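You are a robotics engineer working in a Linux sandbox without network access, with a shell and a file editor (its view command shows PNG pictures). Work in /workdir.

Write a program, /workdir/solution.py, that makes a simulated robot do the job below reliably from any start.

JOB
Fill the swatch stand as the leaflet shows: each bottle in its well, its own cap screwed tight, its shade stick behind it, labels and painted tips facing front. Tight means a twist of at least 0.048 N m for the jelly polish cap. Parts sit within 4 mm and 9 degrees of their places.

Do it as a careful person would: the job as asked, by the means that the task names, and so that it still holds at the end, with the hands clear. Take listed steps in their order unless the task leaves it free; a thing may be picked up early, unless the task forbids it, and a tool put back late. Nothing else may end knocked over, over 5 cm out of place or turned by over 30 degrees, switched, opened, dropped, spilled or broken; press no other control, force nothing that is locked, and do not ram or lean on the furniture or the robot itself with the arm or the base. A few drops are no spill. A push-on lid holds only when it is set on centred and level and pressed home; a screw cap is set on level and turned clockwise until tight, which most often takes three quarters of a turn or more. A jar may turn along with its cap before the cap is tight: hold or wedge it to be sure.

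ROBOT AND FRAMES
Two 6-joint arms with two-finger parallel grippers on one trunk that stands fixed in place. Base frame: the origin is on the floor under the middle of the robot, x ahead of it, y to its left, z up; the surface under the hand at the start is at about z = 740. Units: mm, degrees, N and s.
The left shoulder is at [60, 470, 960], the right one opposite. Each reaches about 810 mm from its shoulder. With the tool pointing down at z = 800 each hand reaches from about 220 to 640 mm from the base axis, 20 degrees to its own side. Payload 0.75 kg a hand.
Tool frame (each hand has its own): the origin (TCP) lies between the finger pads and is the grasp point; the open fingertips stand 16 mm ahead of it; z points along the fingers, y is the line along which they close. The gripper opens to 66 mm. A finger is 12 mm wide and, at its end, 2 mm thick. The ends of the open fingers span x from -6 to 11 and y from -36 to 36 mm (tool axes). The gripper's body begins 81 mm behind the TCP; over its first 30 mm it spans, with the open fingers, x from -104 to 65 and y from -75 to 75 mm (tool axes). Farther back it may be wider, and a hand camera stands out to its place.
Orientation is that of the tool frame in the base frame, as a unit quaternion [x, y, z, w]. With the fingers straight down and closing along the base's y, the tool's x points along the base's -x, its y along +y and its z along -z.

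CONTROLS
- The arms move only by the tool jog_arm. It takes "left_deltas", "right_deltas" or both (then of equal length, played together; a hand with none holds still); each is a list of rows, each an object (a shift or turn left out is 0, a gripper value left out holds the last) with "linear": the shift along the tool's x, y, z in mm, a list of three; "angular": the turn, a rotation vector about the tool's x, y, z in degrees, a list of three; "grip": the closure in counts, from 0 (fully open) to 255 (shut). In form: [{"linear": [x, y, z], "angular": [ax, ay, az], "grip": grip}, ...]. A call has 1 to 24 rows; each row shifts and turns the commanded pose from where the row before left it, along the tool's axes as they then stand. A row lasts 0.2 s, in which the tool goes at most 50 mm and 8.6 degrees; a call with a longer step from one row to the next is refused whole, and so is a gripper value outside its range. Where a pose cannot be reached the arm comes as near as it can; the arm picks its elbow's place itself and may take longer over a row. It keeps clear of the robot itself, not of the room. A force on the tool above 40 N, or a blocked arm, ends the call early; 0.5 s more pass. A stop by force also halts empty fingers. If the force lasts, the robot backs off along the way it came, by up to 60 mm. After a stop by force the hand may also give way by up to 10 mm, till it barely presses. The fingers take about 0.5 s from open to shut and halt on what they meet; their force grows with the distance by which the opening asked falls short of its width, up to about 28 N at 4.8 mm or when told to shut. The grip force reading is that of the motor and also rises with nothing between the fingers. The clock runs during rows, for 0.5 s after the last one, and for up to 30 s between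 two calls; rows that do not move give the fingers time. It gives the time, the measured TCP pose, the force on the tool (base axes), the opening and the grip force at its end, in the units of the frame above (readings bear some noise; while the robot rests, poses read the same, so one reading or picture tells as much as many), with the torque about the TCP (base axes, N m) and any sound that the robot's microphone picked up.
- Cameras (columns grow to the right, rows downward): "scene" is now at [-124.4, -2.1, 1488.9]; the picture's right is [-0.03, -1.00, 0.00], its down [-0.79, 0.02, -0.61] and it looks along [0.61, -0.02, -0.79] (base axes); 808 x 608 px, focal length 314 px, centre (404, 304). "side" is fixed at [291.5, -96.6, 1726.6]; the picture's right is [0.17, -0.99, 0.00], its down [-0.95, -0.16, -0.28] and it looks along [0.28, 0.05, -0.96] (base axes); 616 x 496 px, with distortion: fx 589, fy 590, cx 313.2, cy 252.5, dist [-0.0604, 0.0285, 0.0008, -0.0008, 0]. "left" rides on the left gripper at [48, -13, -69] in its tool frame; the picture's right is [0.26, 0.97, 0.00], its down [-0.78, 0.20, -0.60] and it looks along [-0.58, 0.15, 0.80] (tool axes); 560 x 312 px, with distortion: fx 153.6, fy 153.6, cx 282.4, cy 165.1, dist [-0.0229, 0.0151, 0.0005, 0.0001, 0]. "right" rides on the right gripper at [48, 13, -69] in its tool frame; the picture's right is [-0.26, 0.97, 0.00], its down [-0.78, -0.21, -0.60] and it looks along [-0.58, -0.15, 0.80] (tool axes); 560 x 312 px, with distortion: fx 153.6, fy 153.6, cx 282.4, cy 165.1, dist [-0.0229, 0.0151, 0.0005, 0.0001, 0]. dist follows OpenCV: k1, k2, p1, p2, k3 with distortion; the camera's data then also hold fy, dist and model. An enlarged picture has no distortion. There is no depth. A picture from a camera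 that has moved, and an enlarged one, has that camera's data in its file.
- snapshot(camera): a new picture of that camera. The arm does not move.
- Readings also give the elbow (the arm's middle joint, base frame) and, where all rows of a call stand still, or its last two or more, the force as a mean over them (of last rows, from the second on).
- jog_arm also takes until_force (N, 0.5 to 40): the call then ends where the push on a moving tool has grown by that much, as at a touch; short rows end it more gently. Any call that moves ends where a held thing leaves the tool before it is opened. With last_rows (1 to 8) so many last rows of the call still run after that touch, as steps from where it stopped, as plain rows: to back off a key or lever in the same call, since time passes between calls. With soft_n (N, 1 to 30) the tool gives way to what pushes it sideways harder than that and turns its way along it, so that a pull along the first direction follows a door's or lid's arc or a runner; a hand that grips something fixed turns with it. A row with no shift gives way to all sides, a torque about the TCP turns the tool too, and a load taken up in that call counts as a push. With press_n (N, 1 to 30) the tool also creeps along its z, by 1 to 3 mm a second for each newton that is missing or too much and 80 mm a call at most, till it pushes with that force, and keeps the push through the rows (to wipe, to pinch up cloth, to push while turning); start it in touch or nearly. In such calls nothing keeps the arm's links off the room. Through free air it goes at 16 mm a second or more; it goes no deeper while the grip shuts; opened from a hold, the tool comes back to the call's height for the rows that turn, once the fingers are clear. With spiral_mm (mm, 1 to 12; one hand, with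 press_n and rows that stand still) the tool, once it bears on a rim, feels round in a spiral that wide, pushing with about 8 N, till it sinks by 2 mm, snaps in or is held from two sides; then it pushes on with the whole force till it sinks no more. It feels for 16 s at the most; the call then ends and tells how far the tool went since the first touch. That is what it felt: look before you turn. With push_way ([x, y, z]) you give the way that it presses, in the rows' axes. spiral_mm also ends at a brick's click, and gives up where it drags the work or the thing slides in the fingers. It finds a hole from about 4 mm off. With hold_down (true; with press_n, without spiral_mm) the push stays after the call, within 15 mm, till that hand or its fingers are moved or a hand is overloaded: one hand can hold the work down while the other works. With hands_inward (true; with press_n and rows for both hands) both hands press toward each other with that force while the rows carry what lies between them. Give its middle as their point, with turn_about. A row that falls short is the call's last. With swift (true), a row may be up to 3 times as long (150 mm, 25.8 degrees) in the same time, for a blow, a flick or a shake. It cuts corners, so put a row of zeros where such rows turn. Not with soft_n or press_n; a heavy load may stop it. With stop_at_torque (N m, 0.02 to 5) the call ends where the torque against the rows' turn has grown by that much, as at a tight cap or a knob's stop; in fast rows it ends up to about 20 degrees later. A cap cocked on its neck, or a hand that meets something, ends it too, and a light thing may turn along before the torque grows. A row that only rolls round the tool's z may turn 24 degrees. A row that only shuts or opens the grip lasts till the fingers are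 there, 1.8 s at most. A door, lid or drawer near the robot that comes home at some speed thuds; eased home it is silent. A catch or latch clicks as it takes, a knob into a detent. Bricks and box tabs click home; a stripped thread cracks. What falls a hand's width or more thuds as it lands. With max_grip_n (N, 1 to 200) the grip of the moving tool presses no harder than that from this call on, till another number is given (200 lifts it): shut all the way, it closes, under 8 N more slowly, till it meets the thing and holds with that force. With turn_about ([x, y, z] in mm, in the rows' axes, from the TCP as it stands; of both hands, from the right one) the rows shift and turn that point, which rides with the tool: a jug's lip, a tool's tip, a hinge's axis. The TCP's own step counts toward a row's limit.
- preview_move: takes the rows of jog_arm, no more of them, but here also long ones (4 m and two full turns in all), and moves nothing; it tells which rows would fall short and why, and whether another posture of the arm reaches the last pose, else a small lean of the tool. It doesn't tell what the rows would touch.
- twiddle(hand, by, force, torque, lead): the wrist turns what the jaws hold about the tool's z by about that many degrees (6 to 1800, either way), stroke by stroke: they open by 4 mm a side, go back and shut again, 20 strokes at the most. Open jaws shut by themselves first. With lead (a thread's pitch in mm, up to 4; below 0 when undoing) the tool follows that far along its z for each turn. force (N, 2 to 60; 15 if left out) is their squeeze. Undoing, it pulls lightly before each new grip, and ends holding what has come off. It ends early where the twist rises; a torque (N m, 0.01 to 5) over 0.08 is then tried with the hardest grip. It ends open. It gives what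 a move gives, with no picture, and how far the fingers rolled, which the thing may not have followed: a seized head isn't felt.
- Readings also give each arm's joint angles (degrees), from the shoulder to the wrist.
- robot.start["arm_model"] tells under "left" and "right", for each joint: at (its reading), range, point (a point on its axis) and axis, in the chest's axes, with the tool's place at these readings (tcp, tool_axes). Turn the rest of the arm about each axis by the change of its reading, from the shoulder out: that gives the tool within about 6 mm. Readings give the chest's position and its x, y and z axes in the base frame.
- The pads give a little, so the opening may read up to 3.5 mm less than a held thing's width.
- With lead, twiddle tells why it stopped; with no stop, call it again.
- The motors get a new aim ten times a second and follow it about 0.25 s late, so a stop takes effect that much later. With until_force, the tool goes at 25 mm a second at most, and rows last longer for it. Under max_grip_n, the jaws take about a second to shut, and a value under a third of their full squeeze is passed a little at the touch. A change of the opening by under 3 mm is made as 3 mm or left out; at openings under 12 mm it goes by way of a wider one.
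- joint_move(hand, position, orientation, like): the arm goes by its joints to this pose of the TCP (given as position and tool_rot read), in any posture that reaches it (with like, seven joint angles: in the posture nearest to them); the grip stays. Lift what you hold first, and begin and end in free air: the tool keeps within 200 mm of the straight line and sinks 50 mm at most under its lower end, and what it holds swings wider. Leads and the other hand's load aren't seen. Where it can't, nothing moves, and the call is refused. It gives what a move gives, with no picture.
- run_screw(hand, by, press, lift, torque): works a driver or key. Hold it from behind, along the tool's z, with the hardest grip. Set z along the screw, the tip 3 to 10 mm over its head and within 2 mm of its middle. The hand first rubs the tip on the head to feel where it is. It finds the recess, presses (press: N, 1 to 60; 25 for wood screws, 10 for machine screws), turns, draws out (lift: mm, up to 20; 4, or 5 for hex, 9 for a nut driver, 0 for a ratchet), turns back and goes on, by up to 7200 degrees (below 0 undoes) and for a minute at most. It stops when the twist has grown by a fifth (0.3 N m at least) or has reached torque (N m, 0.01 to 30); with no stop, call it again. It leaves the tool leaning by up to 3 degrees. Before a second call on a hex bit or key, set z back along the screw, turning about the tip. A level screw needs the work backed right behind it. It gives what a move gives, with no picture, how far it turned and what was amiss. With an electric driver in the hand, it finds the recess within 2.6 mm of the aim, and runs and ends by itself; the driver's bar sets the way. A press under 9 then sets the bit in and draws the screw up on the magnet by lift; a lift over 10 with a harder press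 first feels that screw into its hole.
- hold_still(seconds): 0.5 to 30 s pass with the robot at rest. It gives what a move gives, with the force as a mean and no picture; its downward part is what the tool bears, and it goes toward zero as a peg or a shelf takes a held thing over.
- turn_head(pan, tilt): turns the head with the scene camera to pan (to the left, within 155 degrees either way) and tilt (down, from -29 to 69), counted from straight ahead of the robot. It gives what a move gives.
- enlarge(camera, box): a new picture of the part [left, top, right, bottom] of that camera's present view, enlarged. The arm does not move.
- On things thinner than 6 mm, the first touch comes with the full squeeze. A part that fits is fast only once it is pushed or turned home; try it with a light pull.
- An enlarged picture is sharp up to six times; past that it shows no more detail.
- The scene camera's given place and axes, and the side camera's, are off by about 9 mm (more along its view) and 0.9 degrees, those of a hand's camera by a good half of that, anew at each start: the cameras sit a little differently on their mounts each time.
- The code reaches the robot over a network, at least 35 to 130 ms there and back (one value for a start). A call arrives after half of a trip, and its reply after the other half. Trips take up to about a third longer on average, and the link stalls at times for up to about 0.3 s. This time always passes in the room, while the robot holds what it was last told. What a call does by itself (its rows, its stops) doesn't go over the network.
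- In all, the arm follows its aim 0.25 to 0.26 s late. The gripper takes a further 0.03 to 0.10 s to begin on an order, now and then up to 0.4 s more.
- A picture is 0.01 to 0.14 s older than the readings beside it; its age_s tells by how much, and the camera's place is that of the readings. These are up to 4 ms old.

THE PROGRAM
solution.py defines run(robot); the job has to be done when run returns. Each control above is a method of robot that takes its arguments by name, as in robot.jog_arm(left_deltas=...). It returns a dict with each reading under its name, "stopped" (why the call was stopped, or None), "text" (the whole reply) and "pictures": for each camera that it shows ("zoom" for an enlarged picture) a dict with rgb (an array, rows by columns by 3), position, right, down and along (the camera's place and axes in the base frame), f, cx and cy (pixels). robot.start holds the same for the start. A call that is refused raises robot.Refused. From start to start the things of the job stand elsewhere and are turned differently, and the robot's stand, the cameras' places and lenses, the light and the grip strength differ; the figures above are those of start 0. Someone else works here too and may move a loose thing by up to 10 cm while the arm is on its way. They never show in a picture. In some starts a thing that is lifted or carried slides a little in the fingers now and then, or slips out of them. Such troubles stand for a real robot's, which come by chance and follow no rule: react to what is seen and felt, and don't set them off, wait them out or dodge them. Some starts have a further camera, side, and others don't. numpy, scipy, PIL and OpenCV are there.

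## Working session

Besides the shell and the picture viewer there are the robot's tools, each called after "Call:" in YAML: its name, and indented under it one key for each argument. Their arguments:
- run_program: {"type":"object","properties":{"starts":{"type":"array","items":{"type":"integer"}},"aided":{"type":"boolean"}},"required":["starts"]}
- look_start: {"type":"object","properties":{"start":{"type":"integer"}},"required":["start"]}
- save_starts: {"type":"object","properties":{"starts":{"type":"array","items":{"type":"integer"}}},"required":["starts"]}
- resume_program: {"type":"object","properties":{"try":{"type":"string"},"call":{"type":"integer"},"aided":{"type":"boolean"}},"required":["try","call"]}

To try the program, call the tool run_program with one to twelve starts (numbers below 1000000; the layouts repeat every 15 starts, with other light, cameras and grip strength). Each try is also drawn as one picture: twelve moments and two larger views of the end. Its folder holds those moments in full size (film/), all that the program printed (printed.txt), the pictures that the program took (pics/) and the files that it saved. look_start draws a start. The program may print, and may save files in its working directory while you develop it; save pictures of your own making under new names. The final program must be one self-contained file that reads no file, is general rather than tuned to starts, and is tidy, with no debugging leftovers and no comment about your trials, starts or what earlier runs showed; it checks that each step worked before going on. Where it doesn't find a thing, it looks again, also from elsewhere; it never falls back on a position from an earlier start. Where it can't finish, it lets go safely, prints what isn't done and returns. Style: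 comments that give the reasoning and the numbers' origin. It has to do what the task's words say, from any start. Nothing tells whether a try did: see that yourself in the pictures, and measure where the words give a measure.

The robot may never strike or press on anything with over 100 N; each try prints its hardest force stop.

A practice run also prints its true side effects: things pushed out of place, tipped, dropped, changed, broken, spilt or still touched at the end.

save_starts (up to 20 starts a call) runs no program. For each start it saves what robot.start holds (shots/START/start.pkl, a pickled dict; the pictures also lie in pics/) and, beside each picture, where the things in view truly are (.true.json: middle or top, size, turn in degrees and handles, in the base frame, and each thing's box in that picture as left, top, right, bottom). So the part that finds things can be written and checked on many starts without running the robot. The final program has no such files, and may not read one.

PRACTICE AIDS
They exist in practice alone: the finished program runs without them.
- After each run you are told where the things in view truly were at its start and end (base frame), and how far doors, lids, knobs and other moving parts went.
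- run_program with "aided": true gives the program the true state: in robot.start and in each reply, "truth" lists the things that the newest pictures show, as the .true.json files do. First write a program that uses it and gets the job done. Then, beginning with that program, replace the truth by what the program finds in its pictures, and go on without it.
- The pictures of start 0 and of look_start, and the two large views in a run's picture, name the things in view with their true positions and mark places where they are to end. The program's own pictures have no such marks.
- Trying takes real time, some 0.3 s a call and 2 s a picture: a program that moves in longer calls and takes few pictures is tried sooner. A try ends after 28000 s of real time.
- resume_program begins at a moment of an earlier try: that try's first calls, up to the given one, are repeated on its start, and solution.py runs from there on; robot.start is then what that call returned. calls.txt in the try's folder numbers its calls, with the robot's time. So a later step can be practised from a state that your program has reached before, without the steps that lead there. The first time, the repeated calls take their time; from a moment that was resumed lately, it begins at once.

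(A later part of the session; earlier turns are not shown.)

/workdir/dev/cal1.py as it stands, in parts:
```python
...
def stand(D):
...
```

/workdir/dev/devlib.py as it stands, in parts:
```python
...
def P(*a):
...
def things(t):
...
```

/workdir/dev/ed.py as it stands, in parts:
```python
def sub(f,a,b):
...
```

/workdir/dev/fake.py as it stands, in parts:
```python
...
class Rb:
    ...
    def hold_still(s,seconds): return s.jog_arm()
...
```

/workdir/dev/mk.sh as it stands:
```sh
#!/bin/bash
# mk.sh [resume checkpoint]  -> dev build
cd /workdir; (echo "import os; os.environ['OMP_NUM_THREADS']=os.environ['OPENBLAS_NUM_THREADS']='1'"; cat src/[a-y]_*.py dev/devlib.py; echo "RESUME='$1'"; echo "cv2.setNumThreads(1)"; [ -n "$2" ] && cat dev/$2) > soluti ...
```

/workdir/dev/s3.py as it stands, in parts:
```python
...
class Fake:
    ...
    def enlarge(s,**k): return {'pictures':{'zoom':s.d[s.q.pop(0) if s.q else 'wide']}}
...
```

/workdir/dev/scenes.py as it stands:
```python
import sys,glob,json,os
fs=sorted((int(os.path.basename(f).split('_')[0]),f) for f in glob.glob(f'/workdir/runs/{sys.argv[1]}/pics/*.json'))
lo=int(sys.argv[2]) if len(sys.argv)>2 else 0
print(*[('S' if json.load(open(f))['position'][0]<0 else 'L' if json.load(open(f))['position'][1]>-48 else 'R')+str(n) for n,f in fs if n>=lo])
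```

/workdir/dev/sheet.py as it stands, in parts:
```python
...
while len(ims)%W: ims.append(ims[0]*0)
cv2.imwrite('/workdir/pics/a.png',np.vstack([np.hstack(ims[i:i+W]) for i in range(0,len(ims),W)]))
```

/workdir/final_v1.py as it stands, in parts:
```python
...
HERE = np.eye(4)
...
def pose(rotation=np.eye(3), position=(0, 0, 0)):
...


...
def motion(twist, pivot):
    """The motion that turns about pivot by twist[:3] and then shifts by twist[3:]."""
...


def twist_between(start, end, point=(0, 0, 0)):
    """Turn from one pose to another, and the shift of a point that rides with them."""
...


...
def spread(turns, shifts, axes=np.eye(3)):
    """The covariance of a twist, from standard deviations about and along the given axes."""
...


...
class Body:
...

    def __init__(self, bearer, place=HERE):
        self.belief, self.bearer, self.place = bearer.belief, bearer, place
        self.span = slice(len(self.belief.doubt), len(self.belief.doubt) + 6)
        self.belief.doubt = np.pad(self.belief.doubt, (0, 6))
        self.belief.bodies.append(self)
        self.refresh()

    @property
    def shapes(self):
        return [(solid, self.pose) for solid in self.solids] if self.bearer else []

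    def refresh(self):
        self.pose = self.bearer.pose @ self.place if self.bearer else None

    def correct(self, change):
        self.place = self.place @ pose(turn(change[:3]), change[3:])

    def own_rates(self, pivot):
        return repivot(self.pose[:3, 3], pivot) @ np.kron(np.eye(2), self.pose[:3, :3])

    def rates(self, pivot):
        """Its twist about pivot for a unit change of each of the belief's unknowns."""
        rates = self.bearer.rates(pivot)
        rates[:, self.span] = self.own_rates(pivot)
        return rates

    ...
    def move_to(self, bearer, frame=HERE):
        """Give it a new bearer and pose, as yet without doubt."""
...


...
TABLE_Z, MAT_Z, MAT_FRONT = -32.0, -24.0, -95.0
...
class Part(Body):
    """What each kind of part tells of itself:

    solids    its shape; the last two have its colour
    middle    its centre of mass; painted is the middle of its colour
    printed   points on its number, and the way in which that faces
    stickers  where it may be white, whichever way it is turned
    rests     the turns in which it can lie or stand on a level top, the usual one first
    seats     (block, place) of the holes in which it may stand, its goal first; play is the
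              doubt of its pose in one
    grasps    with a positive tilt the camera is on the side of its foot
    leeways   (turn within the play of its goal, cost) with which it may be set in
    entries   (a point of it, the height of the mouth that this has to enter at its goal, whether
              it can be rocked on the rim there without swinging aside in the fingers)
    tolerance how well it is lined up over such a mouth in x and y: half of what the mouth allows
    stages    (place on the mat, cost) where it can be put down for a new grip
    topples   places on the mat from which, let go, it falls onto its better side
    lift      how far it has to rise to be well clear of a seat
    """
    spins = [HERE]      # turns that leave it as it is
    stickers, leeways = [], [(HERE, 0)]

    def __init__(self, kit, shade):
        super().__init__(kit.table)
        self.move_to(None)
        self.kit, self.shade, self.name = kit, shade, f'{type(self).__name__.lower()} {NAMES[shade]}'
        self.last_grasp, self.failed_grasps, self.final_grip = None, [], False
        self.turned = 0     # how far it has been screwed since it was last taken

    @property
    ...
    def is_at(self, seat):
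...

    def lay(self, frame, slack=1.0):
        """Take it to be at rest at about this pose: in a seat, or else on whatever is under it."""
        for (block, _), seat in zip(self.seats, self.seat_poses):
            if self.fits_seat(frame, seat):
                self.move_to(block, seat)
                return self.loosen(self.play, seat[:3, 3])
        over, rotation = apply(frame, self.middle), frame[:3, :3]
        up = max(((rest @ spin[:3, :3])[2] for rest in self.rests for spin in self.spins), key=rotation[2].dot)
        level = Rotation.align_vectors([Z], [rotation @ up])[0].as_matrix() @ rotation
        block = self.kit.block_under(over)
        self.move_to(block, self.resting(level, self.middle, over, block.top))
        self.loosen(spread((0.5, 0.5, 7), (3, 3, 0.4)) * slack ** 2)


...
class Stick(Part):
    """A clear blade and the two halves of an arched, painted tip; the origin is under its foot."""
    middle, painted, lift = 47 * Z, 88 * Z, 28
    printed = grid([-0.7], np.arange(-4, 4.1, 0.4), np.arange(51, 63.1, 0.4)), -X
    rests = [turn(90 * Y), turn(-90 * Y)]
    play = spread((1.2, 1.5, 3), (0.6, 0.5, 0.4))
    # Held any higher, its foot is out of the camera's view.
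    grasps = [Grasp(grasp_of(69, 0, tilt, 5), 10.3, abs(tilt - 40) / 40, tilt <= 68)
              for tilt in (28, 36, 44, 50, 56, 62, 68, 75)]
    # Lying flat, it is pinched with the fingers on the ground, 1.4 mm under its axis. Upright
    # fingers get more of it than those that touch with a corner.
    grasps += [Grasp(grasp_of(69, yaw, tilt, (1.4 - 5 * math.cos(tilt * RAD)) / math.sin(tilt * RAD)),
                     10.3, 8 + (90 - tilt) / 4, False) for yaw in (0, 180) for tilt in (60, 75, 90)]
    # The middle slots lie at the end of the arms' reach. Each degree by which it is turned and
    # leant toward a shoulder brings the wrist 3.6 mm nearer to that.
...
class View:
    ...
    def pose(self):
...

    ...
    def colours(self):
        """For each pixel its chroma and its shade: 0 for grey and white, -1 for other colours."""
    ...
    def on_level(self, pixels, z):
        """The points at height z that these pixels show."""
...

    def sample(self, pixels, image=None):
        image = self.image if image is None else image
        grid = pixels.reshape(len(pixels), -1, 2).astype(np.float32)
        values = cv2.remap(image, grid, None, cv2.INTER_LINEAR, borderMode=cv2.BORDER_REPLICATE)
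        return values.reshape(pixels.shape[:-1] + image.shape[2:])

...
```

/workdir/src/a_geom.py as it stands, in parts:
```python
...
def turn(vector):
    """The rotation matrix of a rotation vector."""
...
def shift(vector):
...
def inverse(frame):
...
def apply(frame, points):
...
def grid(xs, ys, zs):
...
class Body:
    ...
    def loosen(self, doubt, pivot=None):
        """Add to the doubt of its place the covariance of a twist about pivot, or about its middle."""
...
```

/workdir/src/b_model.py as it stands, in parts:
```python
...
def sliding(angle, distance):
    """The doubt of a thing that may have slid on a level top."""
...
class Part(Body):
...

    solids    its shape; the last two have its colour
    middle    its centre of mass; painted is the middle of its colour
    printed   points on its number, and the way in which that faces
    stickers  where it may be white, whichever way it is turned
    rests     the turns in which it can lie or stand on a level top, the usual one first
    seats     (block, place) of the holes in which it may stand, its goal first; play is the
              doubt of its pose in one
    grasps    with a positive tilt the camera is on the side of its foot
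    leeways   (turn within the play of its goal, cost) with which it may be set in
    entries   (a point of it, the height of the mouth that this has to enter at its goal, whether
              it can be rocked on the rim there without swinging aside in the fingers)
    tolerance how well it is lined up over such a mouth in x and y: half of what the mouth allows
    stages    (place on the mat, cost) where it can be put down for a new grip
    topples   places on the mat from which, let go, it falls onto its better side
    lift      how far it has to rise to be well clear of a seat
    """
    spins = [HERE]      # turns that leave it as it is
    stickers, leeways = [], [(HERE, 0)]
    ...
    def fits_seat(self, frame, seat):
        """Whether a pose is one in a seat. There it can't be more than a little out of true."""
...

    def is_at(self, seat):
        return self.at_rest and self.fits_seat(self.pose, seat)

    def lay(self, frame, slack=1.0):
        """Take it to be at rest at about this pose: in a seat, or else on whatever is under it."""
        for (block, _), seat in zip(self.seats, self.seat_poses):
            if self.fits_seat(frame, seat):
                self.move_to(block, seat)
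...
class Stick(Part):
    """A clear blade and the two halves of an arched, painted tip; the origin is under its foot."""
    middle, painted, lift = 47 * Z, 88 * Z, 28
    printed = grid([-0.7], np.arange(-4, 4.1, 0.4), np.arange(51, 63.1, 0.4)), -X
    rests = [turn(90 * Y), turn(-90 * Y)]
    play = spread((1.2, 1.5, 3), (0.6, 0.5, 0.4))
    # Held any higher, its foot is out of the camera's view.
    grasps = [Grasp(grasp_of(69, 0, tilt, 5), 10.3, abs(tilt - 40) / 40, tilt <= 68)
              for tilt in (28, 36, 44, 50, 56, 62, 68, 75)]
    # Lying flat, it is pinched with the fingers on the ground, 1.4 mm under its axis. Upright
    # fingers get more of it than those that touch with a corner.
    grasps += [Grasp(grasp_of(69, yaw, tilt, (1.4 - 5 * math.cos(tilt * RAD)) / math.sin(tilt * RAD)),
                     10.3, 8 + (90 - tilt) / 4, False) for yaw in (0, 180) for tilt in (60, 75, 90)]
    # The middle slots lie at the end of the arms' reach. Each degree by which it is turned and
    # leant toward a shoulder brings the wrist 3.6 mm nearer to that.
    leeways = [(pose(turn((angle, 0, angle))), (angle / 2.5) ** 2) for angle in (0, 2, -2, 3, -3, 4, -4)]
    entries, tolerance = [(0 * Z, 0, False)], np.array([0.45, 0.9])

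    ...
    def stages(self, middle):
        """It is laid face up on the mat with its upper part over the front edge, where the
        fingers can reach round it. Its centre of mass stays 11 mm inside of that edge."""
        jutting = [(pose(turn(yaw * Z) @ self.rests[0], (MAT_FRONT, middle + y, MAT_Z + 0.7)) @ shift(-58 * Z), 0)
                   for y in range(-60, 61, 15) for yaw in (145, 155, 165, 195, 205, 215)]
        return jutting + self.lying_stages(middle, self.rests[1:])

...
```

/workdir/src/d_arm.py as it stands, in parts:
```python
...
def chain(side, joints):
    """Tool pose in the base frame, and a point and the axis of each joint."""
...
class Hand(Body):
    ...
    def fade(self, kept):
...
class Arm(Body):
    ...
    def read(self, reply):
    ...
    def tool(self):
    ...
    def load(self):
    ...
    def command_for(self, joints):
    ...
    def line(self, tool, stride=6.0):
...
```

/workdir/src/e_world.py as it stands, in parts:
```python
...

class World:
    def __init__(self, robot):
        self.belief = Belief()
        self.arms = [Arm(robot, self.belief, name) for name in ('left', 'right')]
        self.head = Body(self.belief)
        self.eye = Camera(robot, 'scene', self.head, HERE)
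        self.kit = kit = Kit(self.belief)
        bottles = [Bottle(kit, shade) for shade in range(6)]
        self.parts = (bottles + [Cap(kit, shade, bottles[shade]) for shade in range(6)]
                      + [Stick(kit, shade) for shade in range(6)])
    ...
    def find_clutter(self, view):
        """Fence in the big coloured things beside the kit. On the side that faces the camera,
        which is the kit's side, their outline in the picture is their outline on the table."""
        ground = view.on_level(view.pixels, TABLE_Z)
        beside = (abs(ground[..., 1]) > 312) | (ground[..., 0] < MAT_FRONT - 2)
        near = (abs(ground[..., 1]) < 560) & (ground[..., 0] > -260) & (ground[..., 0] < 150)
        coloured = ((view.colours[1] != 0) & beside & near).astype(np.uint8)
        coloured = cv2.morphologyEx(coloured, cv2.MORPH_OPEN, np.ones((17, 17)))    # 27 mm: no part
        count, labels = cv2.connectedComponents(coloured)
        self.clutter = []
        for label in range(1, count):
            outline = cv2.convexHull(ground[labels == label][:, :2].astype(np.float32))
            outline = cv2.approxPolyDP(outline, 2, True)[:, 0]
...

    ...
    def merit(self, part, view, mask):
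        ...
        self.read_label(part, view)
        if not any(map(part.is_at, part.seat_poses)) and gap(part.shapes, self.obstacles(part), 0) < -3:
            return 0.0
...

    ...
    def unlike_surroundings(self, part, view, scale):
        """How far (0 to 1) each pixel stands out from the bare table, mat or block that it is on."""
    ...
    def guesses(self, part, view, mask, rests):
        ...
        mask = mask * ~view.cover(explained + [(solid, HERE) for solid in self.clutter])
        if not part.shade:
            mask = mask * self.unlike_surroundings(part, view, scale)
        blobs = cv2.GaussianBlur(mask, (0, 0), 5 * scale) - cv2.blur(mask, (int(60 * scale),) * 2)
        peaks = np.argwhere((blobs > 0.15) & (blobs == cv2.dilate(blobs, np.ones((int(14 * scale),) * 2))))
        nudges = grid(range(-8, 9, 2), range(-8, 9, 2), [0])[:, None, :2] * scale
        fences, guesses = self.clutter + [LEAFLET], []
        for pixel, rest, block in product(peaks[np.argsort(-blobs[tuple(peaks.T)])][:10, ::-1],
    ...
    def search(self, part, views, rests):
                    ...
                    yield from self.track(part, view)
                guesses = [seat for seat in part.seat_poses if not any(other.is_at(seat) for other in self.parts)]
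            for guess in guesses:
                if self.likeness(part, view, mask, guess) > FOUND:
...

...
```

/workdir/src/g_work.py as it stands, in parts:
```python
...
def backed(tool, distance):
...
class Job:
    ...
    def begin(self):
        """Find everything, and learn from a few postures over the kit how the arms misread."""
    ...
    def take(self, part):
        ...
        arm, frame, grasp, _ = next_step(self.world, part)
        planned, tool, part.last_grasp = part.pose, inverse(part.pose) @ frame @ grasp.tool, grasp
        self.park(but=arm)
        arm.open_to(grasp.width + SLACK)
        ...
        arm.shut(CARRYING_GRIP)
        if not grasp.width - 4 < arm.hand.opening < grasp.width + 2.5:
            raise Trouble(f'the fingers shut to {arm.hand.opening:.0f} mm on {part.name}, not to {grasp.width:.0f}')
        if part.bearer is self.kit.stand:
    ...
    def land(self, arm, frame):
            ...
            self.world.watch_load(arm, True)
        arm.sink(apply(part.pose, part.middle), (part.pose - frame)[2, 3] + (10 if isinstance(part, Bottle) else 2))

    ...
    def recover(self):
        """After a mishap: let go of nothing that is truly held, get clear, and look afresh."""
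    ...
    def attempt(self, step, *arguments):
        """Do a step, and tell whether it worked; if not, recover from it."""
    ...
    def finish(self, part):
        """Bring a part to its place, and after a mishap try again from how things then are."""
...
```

Call:
resume_program:
  try: "048_start750014"
  call: 1068
  aided: true

```text
start 750014: the program ran to its end; ended at 2724 s after 494 calls; force stops 0; side effects: none; picture: runs/052_start750014/film.png
truly, at the start (base frame, mm): jelly polish bottle middle [573.0, 187.0, 768.0], turned -90.0 degrees; shade stick middle [666.0, -243.0, 800.0], turned -90.0 degrees; jelly polish bottle middle [523.0, 142.0, 768.0], turned -90.0 degrees; shade stick middle [666.0, 190.0, 800.0], turned -90.0 degrees; jelly polish bottle middle [557.0, 232.0, 768.0], turned 4.0 degrees; shade stick middle [666.0, -329.0, 800.0], turned -90.0 degrees; jelly polish bottle middle [523.0, 232.0, 768.0], turned -90.0 degrees; shade stick middle [666.0, 233.0, 800.0], turned -90.0 degrees; jelly polish bottle middle [573.0, 142.0, 768.0], turned -90.0 degrees; shade stick middle [666.0, 147.0, 800.0], turned -90.0 degrees; jelly polish bottle middle [509.0, 181.0, 768.0], turned 33.0 degrees; shade stick middle [666.0, -286.0, 800.0], turned -90.0 degrees; jelly polish cap middle [523.0, -328.0, 782.0], turned -90.0 degrees; jelly polish cap middle [573.0, -283.0, 782.0], turned -90.0 degrees; jelly polish cap middle [523.0, -238.0, 782.0], turned -90.0 degrees; jelly polish cap middle [573.0, -328.0, 782.0], turned -90.0 degrees
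truly, at the end (base frame, mm): jelly polish bottle middle [583.0, 67.0, 779.0], turned -91.0 degrees; shade stick middle [625.0, 66.0, 804.0], turned -90.0 degrees; jelly polish bottle middle [584.0, 21.0, 779.0], turned -91.0 degrees; shade stick middle [665.0, 189.0, 800.0], turned -90.0 degrees; jelly polish bottle middle [582.0, -25.0, 779.0], turned -90.0 degrees; shade stick middle [665.0, -329.0, 800.0], turned -90.0 degrees; jelly polish bottle middle [582.0, -71.0, 779.0], turned -91.0 degrees; shade stick middle [665.0, 233.0, 800.0], turned -90.0 degrees; jelly polish bottle middle [583.0, -117.0, 779.0], turned -90.0 degrees; shade stick middle [665.0, 147.0, 800.0], turned -90.0 degrees; jelly polish bottle middle [583.0, -163.0, 779.0], turned -91.0 degrees; shade stick middle [665.0, -286.0, 800.0], turned -90.0 degrees; jelly polish cap middle [583.0, 67.0, 794.0], turned 104.0 degrees; jelly polish cap middle [584.0, 21.0, 794.0], turned 44.0 degrees; jelly polish cap middle [582.0, -25.0, 794.0], turned 15.0 degrees; jelly polish cap middle [582.0, -71.0, 794.0], turned 75.0 degrees
(0, 0) x 651.1+-0.5 pushed 0 1 1 0 0 1 2 1 1 1 0 1 1 1 1 1 1 1 1 0 1 0 w 9.4
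(0, 1) x 651.1+-0.5 pushed 6! 0 1 1 1 1 2 0 6! 1 6! 1 2 2 1 2 1 1 1 1 1 1 w 9.4
(4, 0) x 656.5+-0.4 pushed 1 1 0 1 1 1 1 1 0 0 1 1 1 1 0 0 1 0 1 1 1 1 w 9.4
(4, 1) x 656.4+-0.5 pushed 1 1 1 1 1 1 0 1 0 1 1 1 1 0 0 1 0 1 1 1 1 1 w 9.4
[665.0, 189.0, 800.0]
```

```bash
cd /workdir; cp final_v1.py solution.py; cat dev/ed.py; cat > /tmp/e.py <<'E'
from ed import *
sub('b_model','''    seats     (block, place) of the holes in which it may stand, its goal first; play is the
              doubt of its pose in one
''','''    seats     (block, place) of the holes in which it may stand, its goal first; leans are the
              ways in which it may lean in one, and play is the doubt of its pose beyond those
''')
sub('b_model','''    stickers, leeways = [], [(HERE, 0)]
''','''    stickers, leans, leeways = [], [HERE], [(HERE, 0)]
''')
sub('b_model','''                self.move_to(block, seat)
''','''                misses = [twist_between(seat @ lean, frame, self.painted)[3:] for lean in self.leans]
                self.move_to(block, seat @ self.leans[np.linalg.norm(misses, axis=1).argmin()])
''')
sub('b_model','''    play = spread((1.2, 1.5, 3), (0.6, 0.5, 0.4))
''','''    # In a holder a touch can tip it back by 6 degrees, and to either side by 9.
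    leans = [motion(np.array([aside, back, 0, 0, 0, 0]), 8 * Z) for aside in (0, 4, -4, 8, -8) for back in (0, 6)]
    play = spread((1.2, 1.5, 3), (0.6, 0.5, 0.4))
''')
sub('e_world','''                guesses = [seat for seat in part.seat_poses if not any(other.is_at(seat) for other in self.parts)]
''','''                free = [seat for seat in part.seat_poses
                        if not any(other.is_at(seat) for other in self.parts if other is not part)]
                guesses = [seat @ lean for lean in part.leans for seat in free]
''')
sub('e_world','''        ground = view.on_level(view.pixels, TABLE_Z)
        beside = (abs(ground[..., 1]) > 312) | (ground[..., 0] < MAT_FRONT - 2)
        near = (abs(ground[..., 1]) < 560) & (ground[..., 0] > -260) & (ground[..., 0] < 150)
        coloured = ((view.colours[1] != 0) & beside & near).astype(np.uint8)
        coloured = cv2.morphologyEx(coloured, cv2.MORPH_OPEN, np.ones((17, 17)))    # 27 mm: no part
        count, labels = cv2.connectedComponents(coloured)
''','''        ground = view.on_level(view.pixels, TABLE_Z)
        near = (abs(ground[..., 1]) < 560) & (ground[..., 0] > -260) & (ground[..., 0] < 150)
        count, labels = cv2.connectedComponents(bulky(view, near))
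''')
sub('e_world','''class World:
''','''def bulky(view, where=True):
    """The pixels of coloured things beside the mat that are too wide (27 mm) to be parts."""
    ground = view.on_level(view.pixels, TABLE_Z)
    beside = (abs(ground[..., 1]) > 312) | (ground[..., 0] < MAT_FRONT - 2)
    coloured = ((view.colours[1] != 0) & beside & where).astype(np.uint8)
    return cv2.morphologyEx(coloured, cv2.MORPH_OPEN, view.square(27))


class World:
''')
sub('c_vision','''    def sample(self, pixels, image=None):
''','''    @property
    def scale(self):
        """Pixels to the mm on the mat, in the picture's middle."""
        return self.focal / np.linalg.norm(self.pose[:3, 3] - self.on_level(self.size / 2, MAT_Z))

    def square(self, width):
        """A square of pixels that is about width mm wide."""
        return np.ones((1 + 2 * int(width * self.scale / 2),) * 2)

    def sample(self, pixels, image=None):
''')
E
cd dev; PYTHONPATH=. python /tmp/e.py; grep -n "scale" ../src/e_world.py
```

```text
def sub(f,a,b):
    f='/workdir/'+('src/'+f+'.py' if '/' not in f else f)
    s=open(f).read(); assert s.count(a)==1,(f,a,s.count(a)); open(f,'w').write(s.replace(a,b))
def between(f,a,b,new):
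    f='/workdir/src/'+f+'.py'; s=open(f).read(); i=s.index(a); j=s.index(b,i) if b else len(s); open(f,'w').write(s[:i]+new+s[j:])
207:            arm.camera.scale_doubt(0)
272:    def unlike_surroundings(self, part, view, scale):
279:            bare = cv2.erode((region & ~taken).astype(np.float32), np.ones((int(5 * scale),) * 2))
280:            usual, share = (cv2.blur(image, (int(70 * scale),) * 2) for image in (grey * bare, bare))
290:        scale = view.focal / np.linalg.norm(view.pose[:3, 3] - view.on_level(view.size / 2, MAT_Z))
296:            mask = mask * self.unlike_surroundings(part, view, scale)
297:        blobs = cv2.GaussianBlur(mask, (0, 0), 5 * scale) - cv2.blur(mask, (int(60 * scale),) * 2)
298:        peaks = np.argwhere((blobs > 0.15) & (blobs == cv2.dilate(blobs, np.ones((int(14 * scale),) * 2))))
299:        nudges = grid(range(-8, 9, 2), range(-8, 9, 2), [0])[:, None, :2] * scale
```

```bash
cd /workdir; cat > /tmp/e.py <<'E'
from ed import *
sub('c_vision','''        """Pixels to the mm on the mat, in the picture's middle."""
        return self.focal / np.linalg.norm(self.pose[:3, 3] - self.on_level(self.size / 2, MAT_Z))
''','''        """Pixels to the mm on the mat in the picture's middle, or within an arm's length of it."""
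        distance = np.linalg.norm(self.pose[:3, 3] - self.on_level(self.size / 2, MAT_Z))
        return max(self.focal / distance, 0.4)
''')
sub('c_vision','''in the picture's middle, or within an arm's length of it."""''','''in the picture's middle; that may lie at the horizon."""''')
sub('e_world','def unlike_surroundings(self, part, view, scale):','def unlike_surroundings(self, part, view):')
sub('e_world','np.ones((int(5 * scale),) * 2))','view.square(5))')
sub('e_world','(cv2.blur(image, (int(70 * scale),) * 2) for','(cv2.blur(image, view.square(70).shape) for')
sub('e_world','''        scale = view.focal / np.linalg.norm(view.pose[:3, 3] - view.on_level(view.size / 2, MAT_Z))
''','')
sub('e_world','''        if not part.shade:
            mask = mask * self.unlike_surroundings(part, view, scale)
        blobs = cv2.GaussianBlur(mask, (0, 0), 5 * scale) - cv2.blur(mask, (int(60 * scale),) * 2)
        peaks = np.argwhere((blobs > 0.15) & (blobs == cv2.dilate(blobs, np.ones((int(14 * scale),) * 2))))
        nudges = grid(range(-8, 9, 2), range(-8, 9, 2), [0])[:, None, :2] * scale
''','''        mask *= 1 - cv2.dilate(bulky(view), view.square(20))        # such as the floor beside the table
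        if not part.shade:
            mask *= self.unlike_surroundings(part, view)
        blobs = cv2.GaussianBlur(mask, (0, 0), 5 * view.scale) - cv2.blur(mask, view.square(60).shape)
        peaks = np.argwhere((blobs > 0.15) & (blobs == cv2.dilate(blobs, view.square(14))))
        nudges = grid(range(-8, 9, 2), range(-8, 9, 2), [0])[:, None, :2] * view.scale
''')
E
cd dev; PYTHONPATH=. python /tmp/e.py
cat > x13.py <<'E'
def work(j):
    j.begin()
    r=R[0].hold_still(seconds=0.5)
    for arm in j.arms: arm.read(r); arm.aim=arm.reading; arm.hand.fade(0)
    j.world.kit.stand.loosen(sliding(.5,1.5))
    j.attempt(j.recover)
    for part in j.world.parts[13:14]: j.finish(part)
    j.attempt(j.look_round)
Job.work=work
E
ls ../runs/049_start750014/ck107*; cd ..; sed -n 1069,1082p runs/048_start750014/calls.txt | tr '\n' ';'; dev/mk.sh 049_start750014/ck1078.pkl x13.py
```

```text
../runs/049_start750014/ck1078.pkl
1069 2116.5 s jog_arm;1070 2117.3 s jog_arm;1071 2118.4 s jog_arm;1072 2121.4 s jog_arm;1073 2122.2 s jog_arm;1074 2123.3 s jog_arm;1075 2129.0 s jog_arm;1076 2134.1 s jog_arm;1077 2135.0 s joint_move;1078 2135.1 s enlarge;1079 2155.7 s enlarge;1080 2155.9 s enlarge;1081 2156.4 s enlarge;1082 2162.8 s enlarge;
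```

Call:
resume_program:
  try: "048_start750014"
  call: 1076
  aided: true

```text
start 750014: the program ran to its end; ended at 2254 s after 48 calls; force stops 0; side effects: none; picture: runs/053_start750014/film.png
truly, at the start (base frame, mm): jelly polish bottle middle [573.0, 187.0, 768.0], turned -90.0 degrees; shade stick middle [666.0, -243.0, 800.0], turned -90.0 degrees; jelly polish bottle middle [523.0, 142.0, 768.0], turned -90.0 degrees; shade stick middle [666.0, 190.0, 800.0], turned -90.0 degrees; jelly polish bottle middle [557.0, 232.0, 768.0], turned 4.0 degrees; shade stick middle [666.0, -329.0, 800.0], turned -90.0 degrees; jelly polish bottle middle [523.0, 232.0, 768.0], turned -90.0 degrees; shade stick middle [666.0, 233.0, 800.0], turned -90.0 degrees; jelly polish bottle middle [573.0, 142.0, 768.0], turned -90.0 degrees; shade stick middle [666.0, 147.0, 800.0], turned -90.0 degrees; jelly polish bottle middle [509.0, 181.0, 768.0], turned 33.0 degrees; shade stick middle [666.0, -286.0, 800.0], turned -90.0 degrees; jelly polish cap middle [523.0, -328.0, 782.0], turned -90.0 degrees; jelly polish cap middle [573.0, -283.0, 782.0], turned -90.0 degrees; jelly polish cap middle [523.0, -238.0, 782.0], turned -90.0 degrees; jelly polish cap middle [573.0, -328.0, 782.0], turned -90.0 degrees
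truly, at the end (base frame, mm): jelly polish bottle middle [585.0, 66.0, 779.0], turned -91.0 degrees; shade stick middle [626.0, 64.0, 804.0], turned -91.0 degrees; jelly polish bottle middle [585.0, 20.0, 779.0], turned -91.0 degrees; shade stick middle [629.0, 18.0, 804.0], turned -92.0 degrees; jelly polish bottle middle [583.0, -26.0, 779.0], turned -90.0 degrees; shade stick middle [664.0, -331.0, 800.0], turned -90.0 degrees; jelly polish bottle middle [583.0, -72.0, 779.0], turned -91.0 degrees; shade stick middle [667.0, 231.0, 800.0], turned -90.0 degrees; jelly polish bottle middle [583.0, -118.0, 779.0], turned -91.0 degrees; shade stick middle [667.0, 145.0, 800.0], turned -90.0 degrees; jelly polish bottle middle [583.0, -164.0, 779.0], turned -91.0 degrees; shade stick middle [665.0, -288.0, 800.0], turned -90.0 degrees; jelly polish cap middle [585.0, 66.0, 794.0], turned 104.0 degrees; jelly polish cap middle [585.0, 20.0, 794.0], turned 44.0 degrees; jelly polish cap middle [583.0, -26.0, 794.0], turned 15.0 degrees; jelly polish cap middle [583.0, -72.0, 794.0], turned 74.0 degrees
Not done: stick 03 Ice, stick 04 Blush, stick 05 Dusk, stick 06 Reef
```

```bash
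cd /workdir; grep -vE "nudge" runs/053_start750014/out.txt | cut -c1-200 | head -12; cat > dev/x14.py <<'E'
def work(j):
    j.begin()
    r=R[0].hold_still(seconds=0.5)
    for arm in j.arms: arm.read(r); arm.hand.fade(0)
    arm=j.arms[0]; arm.ways=np.array([0,1,-1,0,0,0.]); arm.aim=chain(1,arm.command_for(arm.joints))[0]; j.arms[1].aim=chain(-1,j.arms[1].parked)[0]
    g=Arm.jog
    def jog(a,rows,**k):
        for i in range(0,len(rows),3):
            g(a,rows[i:i+3],**k)
            if a is arm and a.tool[2,3]<140:
                R[0].enlarge(camera='left',box=[0,0,560,312]); t=[t['centre'] for t in things(R[0].truth) if 'stick' in t['name']]
                P('jog',apply(a.tool,PINCH),a.joints,a.hand.opening,t[1:2],t[3:4],R[0].last['left_force'])
    Arm.jog=jog
    j.world.survey=lambda:0
    j.recover()
Job.work=work
E
dev/mk.sh 049_start750014/ck1078.pkl x14.py
```

```text
RECOVER  #1079 clock 2136 real 23 cpu 1 stand [-1.8  0.7 -0.1]
LOOK_ROUND  #1082 clock 2138 real 25 cpu 1 stand [-1.8  0.7 -0.1]
FIND #1086 [0, 1, 2] b1:20 b2:20 b3:20 b4:18 b5:20 b6:20 c1:18 c2:17 c3:17 c4:17 c5:17 c6:17 s1:19 s2:8 s3:8 s4:8 s5:8 s6:8 blocks [-2.1 -3.4 -0.4] [-3.8 -3.3 -0.7] [-2.2 -3.  -0.3] [-1.4 -1.9 -0.1] [
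TAKE stick 02 Coral  #1086 clock 2138 real 55 cpu 20 stand [-3.8 -3.3 -0.7]
 plan left tilt 54 res 22 elbow 64 [ 84. 236. -21.   3.  -6.   3.]  cpu 0.0
  see 3 #1090 ...9. 1.3 0.91 d [-0.3  0.4 -2.5 -0.3  0.2  0.5] at [ 83.5 235.8 -20.8   3.1  -5.7   0.2] TRUE-est [ 2.2  1.1 -0.9] y-91.0 t7
  see 4 #1092 9..9. 0.5 0.79/0.83 d [ 0.  -0.  -0.1 -0.1  0.2  0.1] at [ 83.5 236.  -20.7   3.1  -5.7   0.1] TRUE-est [ 2.3  1.  -1. ] y-91.0 t7
  glance 5 9..8. 1.2
  glance 6 8..9. 0.2
  glance 7 9..9. 0.3
  shut 10.30 19.50
  held 8 #1101 9..9. 0.1 0.79/0.79/0.78 d [ 0.6 -0.2  0.   0.2  1.   0. ] at [ 85.1 235.7  14.4   2.6  -5.8  -0.8] TRUE-est [ 2.1  0.4 -0.1] y-91.0 t7
```

Call:
resume_program:
  try: "048_start750014"
  call: 1069
  aided: true

```text
start 750014: the program ran to its end; ended at 2149 s after 39 calls; force stops 0; side effects: none; picture: runs/054_start750014/film.png
truly, at the start (base frame, mm): jelly polish bottle middle [573.0, 187.0, 768.0], turned -90.0 degrees; shade stick middle [666.0, -243.0, 800.0], turned -90.0 degrees; jelly polish bottle middle [523.0, 142.0, 768.0], turned -90.0 degrees; shade stick middle [666.0, 190.0, 800.0], turned -90.0 degrees; jelly polish bottle middle [557.0, 232.0, 768.0], turned 4.0 degrees; shade stick middle [666.0, -329.0, 800.0], turned -90.0 degrees; jelly polish bottle middle [523.0, 232.0, 768.0], turned -90.0 degrees; shade stick middle [666.0, 233.0, 800.0], turned -90.0 degrees; jelly polish bottle middle [573.0, 142.0, 768.0], turned -90.0 degrees; shade stick middle [666.0, 147.0, 800.0], turned -90.0 degrees; jelly polish bottle middle [509.0, 181.0, 768.0], turned 33.0 degrees; shade stick middle [666.0, -286.0, 800.0], turned -90.0 degrees; jelly polish cap middle [523.0, -328.0, 782.0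], turned -90.0 degrees; jelly polish cap middle [573.0, -283.0, 782.0], turned -90.0 degrees; jelly polish cap middle [523.0, -238.0, 782.0], turned -90.0 degrees; jelly polish cap middle [573.0, -328.0, 782.0], turned -90.0 degrees
truly, at the end (base frame, mm): jelly polish bottle middle [585.0, 64.0, 779.0], turned -91.0 degrees; shade stick middle [626.0, 63.0, 804.0], turned -91.0 degrees; jelly polish bottle middle [585.0, 18.0, 779.0], turned -92.0 degrees; shade stick middle [672.0, 182.0, 800.0], turned -91.0 degrees; jelly polish bottle middle [583.0, -28.0, 779.0], turned -91.0 degrees; shade stick middle [664.0, -333.0, 800.0], turned -90.0 degrees; jelly polish bottle middle [583.0, -74.0, 779.0], turned -91.0 degrees; shade stick middle [667.0, 226.0, 800.0], turned -90.0 degrees; jelly polish bottle middle [583.0, -120.0, 779.0], turned -91.0 degrees; shade stick middle [667.0, 141.0, 800.0], turned -90.0 degrees; jelly polish bottle middle [583.0, -166.0, 779.0], turned -91.0 degrees; shade stick middle [664.0, -290.0, 800.0], turned -90.0 degrees; jelly polish cap middle [585.0, 64.0, 794.0], turned 104.0 degrees; jelly polish cap middle [585.0, 18.0, 794.0], turned 44.0 degrees; jelly polish cap middle [583.0, -28.0, 794.0], turned 14.0 degrees; jelly polish cap middle [583.0, -74.0, 794.0], turned 74.0 degrees
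Not done: stick 02 Coral, stick 03 Ice, stick 04 Blush, stick 05 Dusk, stick 06 Reef
```

```bash
cd /workdir; cp final_v1.py solution.py; cut -c1-200 runs/054_start750014/out.txt | head -24
```

```text
RECOVER  #1079 clock 2118 real 5 cpu 1 stand [-1.8  0.7 -0.1]
jog [ 86.4 238.7  46.1] [ 33.3  49.2  75.9 -84.3  26.3 103.1] 0.00 [[671.0, 185.0, 800.0]] [[666.0, 232.0, 800.0]] [-2.1, 0.7, 1.9]
jog [ 88.3 242.1  46.2] [ 32.9  49.2  75.9 -84.5  26.1 103.1] 12.80 [[672.0, 182.0, 800.0]] [[667.0, 226.0, 800.0]] [-0.4, 2.7, 1.2]
jog [ 89.4 241.4  53.2] [ 32.9  48.6  75.9 -84.5  26.1 102.8] 12.90 [[672.0, 182.0, 800.0]] [[667.0, 226.0, 800.0]] [4.4, -2.5, -4.3]
jog [ 89.5 241.1  71.3] [ 32.9  46.6  75.9 -81.1  26.4  99. ] 13.00 [[672.0, 182.0, 800.0]] [[667.0, 226.0, 800.0]] [3.7, -1.1, -2.8]
jog [ 88.6 240.8  83. ] [ 33.   45.3  75.9 -78.   26.6  95.3] 13.00 [[672.0, 182.0, 800.0]] [[667.0, 226.0, 800.0]] [1.2, -0.3, -3.0]
jog [ 88.4 240.9  89.4] [ 32.9  44.5  75.9 -76.6  26.7  93.8] 13.00 [[672.0, 182.0, 800.0]] [[667.0, 226.0, 800.0]] [1.8, -1.3, -2.2]
jog [ 88.5 241.   89.9] [ 32.9  44.5  75.9 -76.6  26.7  93.8] 13.00 [[672.0, 182.0, 800.0]] [[667.0, 226.0, 800.0]] [2.4, -1.6, -1.9]
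LOOK_ROUND  #1095 clock 2128 real 21 cpu 1 stand [-1.8  0.7 -0.1]
jog [ 89.1 248.6  94.4] [ 32.4  43.7  76.5 -75.6  26.9  91.9] 13.00 [[672.0, 182.0, 800.0]] [[667.0, 226.0, 800.0]] [4.5, -3.2, -2.9]
jog [ 89.1 272.9  99.4] [ 30.9  42.1  77.2 -70.7  29.1  84.3] 13.00 [[672.0, 182.0, 800.0]] [[667.0, 226.0, 800.0]] [3.4, -2.4, -2.1]
jog [ 85.2 309.3 104.4] [ 28.7  39.8  78.4 -63.4  32.7  73.3] 13.00 [[672.0, 182.0, 800.0]] [[667.0, 226.0, 800.0]] [2.7, -2.3, -2.0]
jog [ 76.1 351.6 111.5] [ 25.5  36.5  80.4 -54.6  35.9  59.6] 13.00 [[672.0, 182.0, 800.0]] [[667.0, 226.0, 800.0]] [5.0, -3.0, -2.3]
jog [ 56.3 392.4 114.9] [ 22.   32.8  82.5 -43.7  40.3  42.9] 13.00 [[672.0, 182.0, 800.0]] [[667.0, 226.0, 800.0]] [5.1, -1.6, -1.2]
jog [ 28.8 426.2 119.6] [ 18.1  28.8  84.8 -31.7  45.4  25. ] 13.00 [[672.0, 182.0, 800.0]] [[667.0, 226.0, 800.0]] [5.6, -2.1, -1.2]
PRINT Not done: stick 02 Coral, stick 03 Ice, stick 04 Blush, stick 05 Dusk, stick 06 Reef
END #1117 clock 2149 real 39 cpu 1 pics 13
```

```bash
cd /workdir; cat > /tmp/e.py <<'E'
from ed import *
sub('b_model','''    grasps    with a positive tilt the camera is on the side of its foot
''','''    grasps    with a positive tilt the camera is on the side of its foot
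    overreach how much farther back it is taken in a seat
''')
sub('b_model','''    stickers, leans, leeways = [], [HERE], [(HERE, 0)]
''','''    stickers, leans, leeways, overreach = [], [HERE], [(HERE, 0)], 0
''')
sub('b_model','''    def is_at(self, seat):
        return self.at_rest and self.fits_seat(self.pose, seat)
''','''    def is_at(self, seat):
        return self.at_rest and self.fits_seat(self.pose, seat)

    @property
    def seated(self):
        return any(map(self.is_at, self.seat_poses))
''')
sub('e_world','not any(map(part.is_at, part.seat_poses)) and','not part.seated and')
sub('b_model','''    # Lying flat, it is pinched''','''    # These reach 6.5 mm past it, but in a slot it can tip back by 9 and so out of the fingers.
    overreach = 3
    # Lying flat, it is pinched''')
sub('b_model','''        fingers can reach round it. Its centre of mass stays 11 mm inside of that edge."""
        jutting = [(pose(turn(yaw * Z) @ self.rests[0], (MAT_FRONT, middle + y, MAT_Z + 0.7)) @ shift(-58 * Z), 0)
''','''        fingers can reach round it. Its centre of mass stays 11 mm inside of that edge. The plan
        ends 2 mm over the mat, since the fingers may meet the table first."""
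        jutting = [(pose(turn(yaw * Z) @ self.rests[0], (MAT_FRONT, middle + y, MAT_Z + 2.7)) @ shift(-58 * Z), 0)
''')
sub('g_work','(10 if isinstance(part, Bottle) else 2))','(10 if isinstance(part, Bottle) else 4))')
sub('g_work','''        planned, tool, part.last_grasp = part.pose, inverse(part.pose) @ frame @ grasp.tool, grasp
''','''        planned, part.last_grasp = part.pose, grasp
        tool = shift(part.seated * part.overreach * X) @ inverse(part.pose) @ frame @ grasp.tool
''')
sub('g_work','''        if not grasp.width - 4 < arm.hand.opening < grasp.width + 2.5:
''','''        if part.seated and arm.hand.opening < 5:
            arm.line(backed(arm.tool, 30))      # it may now lean on their outside, where opening would shove it
        if not grasp.width - 4 < arm.hand.opening < grasp.width + 2.5:
''')
E
cd dev; PYTHONPATH=. python /tmp/e.py; cd ..; for d in 048_start750011 048_start750012 048_start750013; do python dev/scenes.py $d | tr ' ' '\n' | grep -B8 -A1 -E "^S" | tr '\n' ' ' | cut -c60-420; echo; done
```

```text
 R191 L201 R202 S212 S213 S214 S215 L220 -- R1294 R1296 L1297 R1299 L1300 R1305 L1306 R1310 S1315 S1316 S1317 S1318 

 L23 -- L424 L425 L433 L434 L444 L445 L450 L459 S468 S469 S470 S471 L476 -- R1452 R1454 L1455 R1457 L1458 R1465 L1466 R1470 S1475 S1476 S1477 S1478 

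L1160 L1161 L1167 L1168 S1178 S1179 S1180 S1181 L1184 -- R1331 R1333 L1334 R1336 L1337 R1343 L1344 R1348 S1353 S1354 S1355 S1356 
```

```bash
cd /workdir; python dev/scenes.py 048_start750011 | cut -c1-420; cat > dev/pick.py <<'E'
import sys,cv2,json,numpy as np
ims=[]
for a in sys.argv[2:]:
    if '_' in a: d=a; continue
    f=f'/workdir/runs/{d}/pics/{int(a):03d}_zoom'; im=cv2.imread(f+'.png')
    if json.load(open(f+'.json'))['position'][0]>0: im=im[::-1,::-1]
    c=(255*(cv2.resize(im,(500,int(500*im.shape[0]/im.shape[1])),interpolation=cv2.INTER_AREA)[:278]/255)**.75).astype(np.uint8)
    cv2.putText(c,a,(4,18),0,.6,(0,0,255),2); ims.append(c)
W=int(sys.argv[1])
while len(ims)%W: ims.append(ims[0]*0)
cv2.imwrite('/workdir/pics/a.png',np.vstack([np.hstack(ims[i:i+W]) for i in range(0,len(ims),W)]))
E
```

```text
L0 R0 S0 R0 S5 S6 S8 S9 S10 L14 L16 L18 L21 L23 L26 L28 R36 R38 R40 R43 R45 R48 R50 L59 L62 L64 L68 L70 R71 L74 R75 L80 R81 L85 L89 L92 L94 L98 L100 R101 L104 R105 L111 R112 L123 R124 L133 R134 L144 R145 L156 R157 L167 R168 L179 R180 L190 R191 L201 R202 S212 S213 S214 S215 L220 R221 L223 R224 L226 R227 L231 L240 L243 L245 L248 L250 L251 L253 L254 L259 L260 L264 L270 L273 L275 L278 L280 R281 L283 R284 L286 R287 L292 L
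```

```bash
cd /workdir; python dev/pick.py 3 048_start750011 104 105 111 133 134 201 223 226 227 048_start750012 444 450 459 048_start750013 1160 1167 1168
```

```text
(no output)
```

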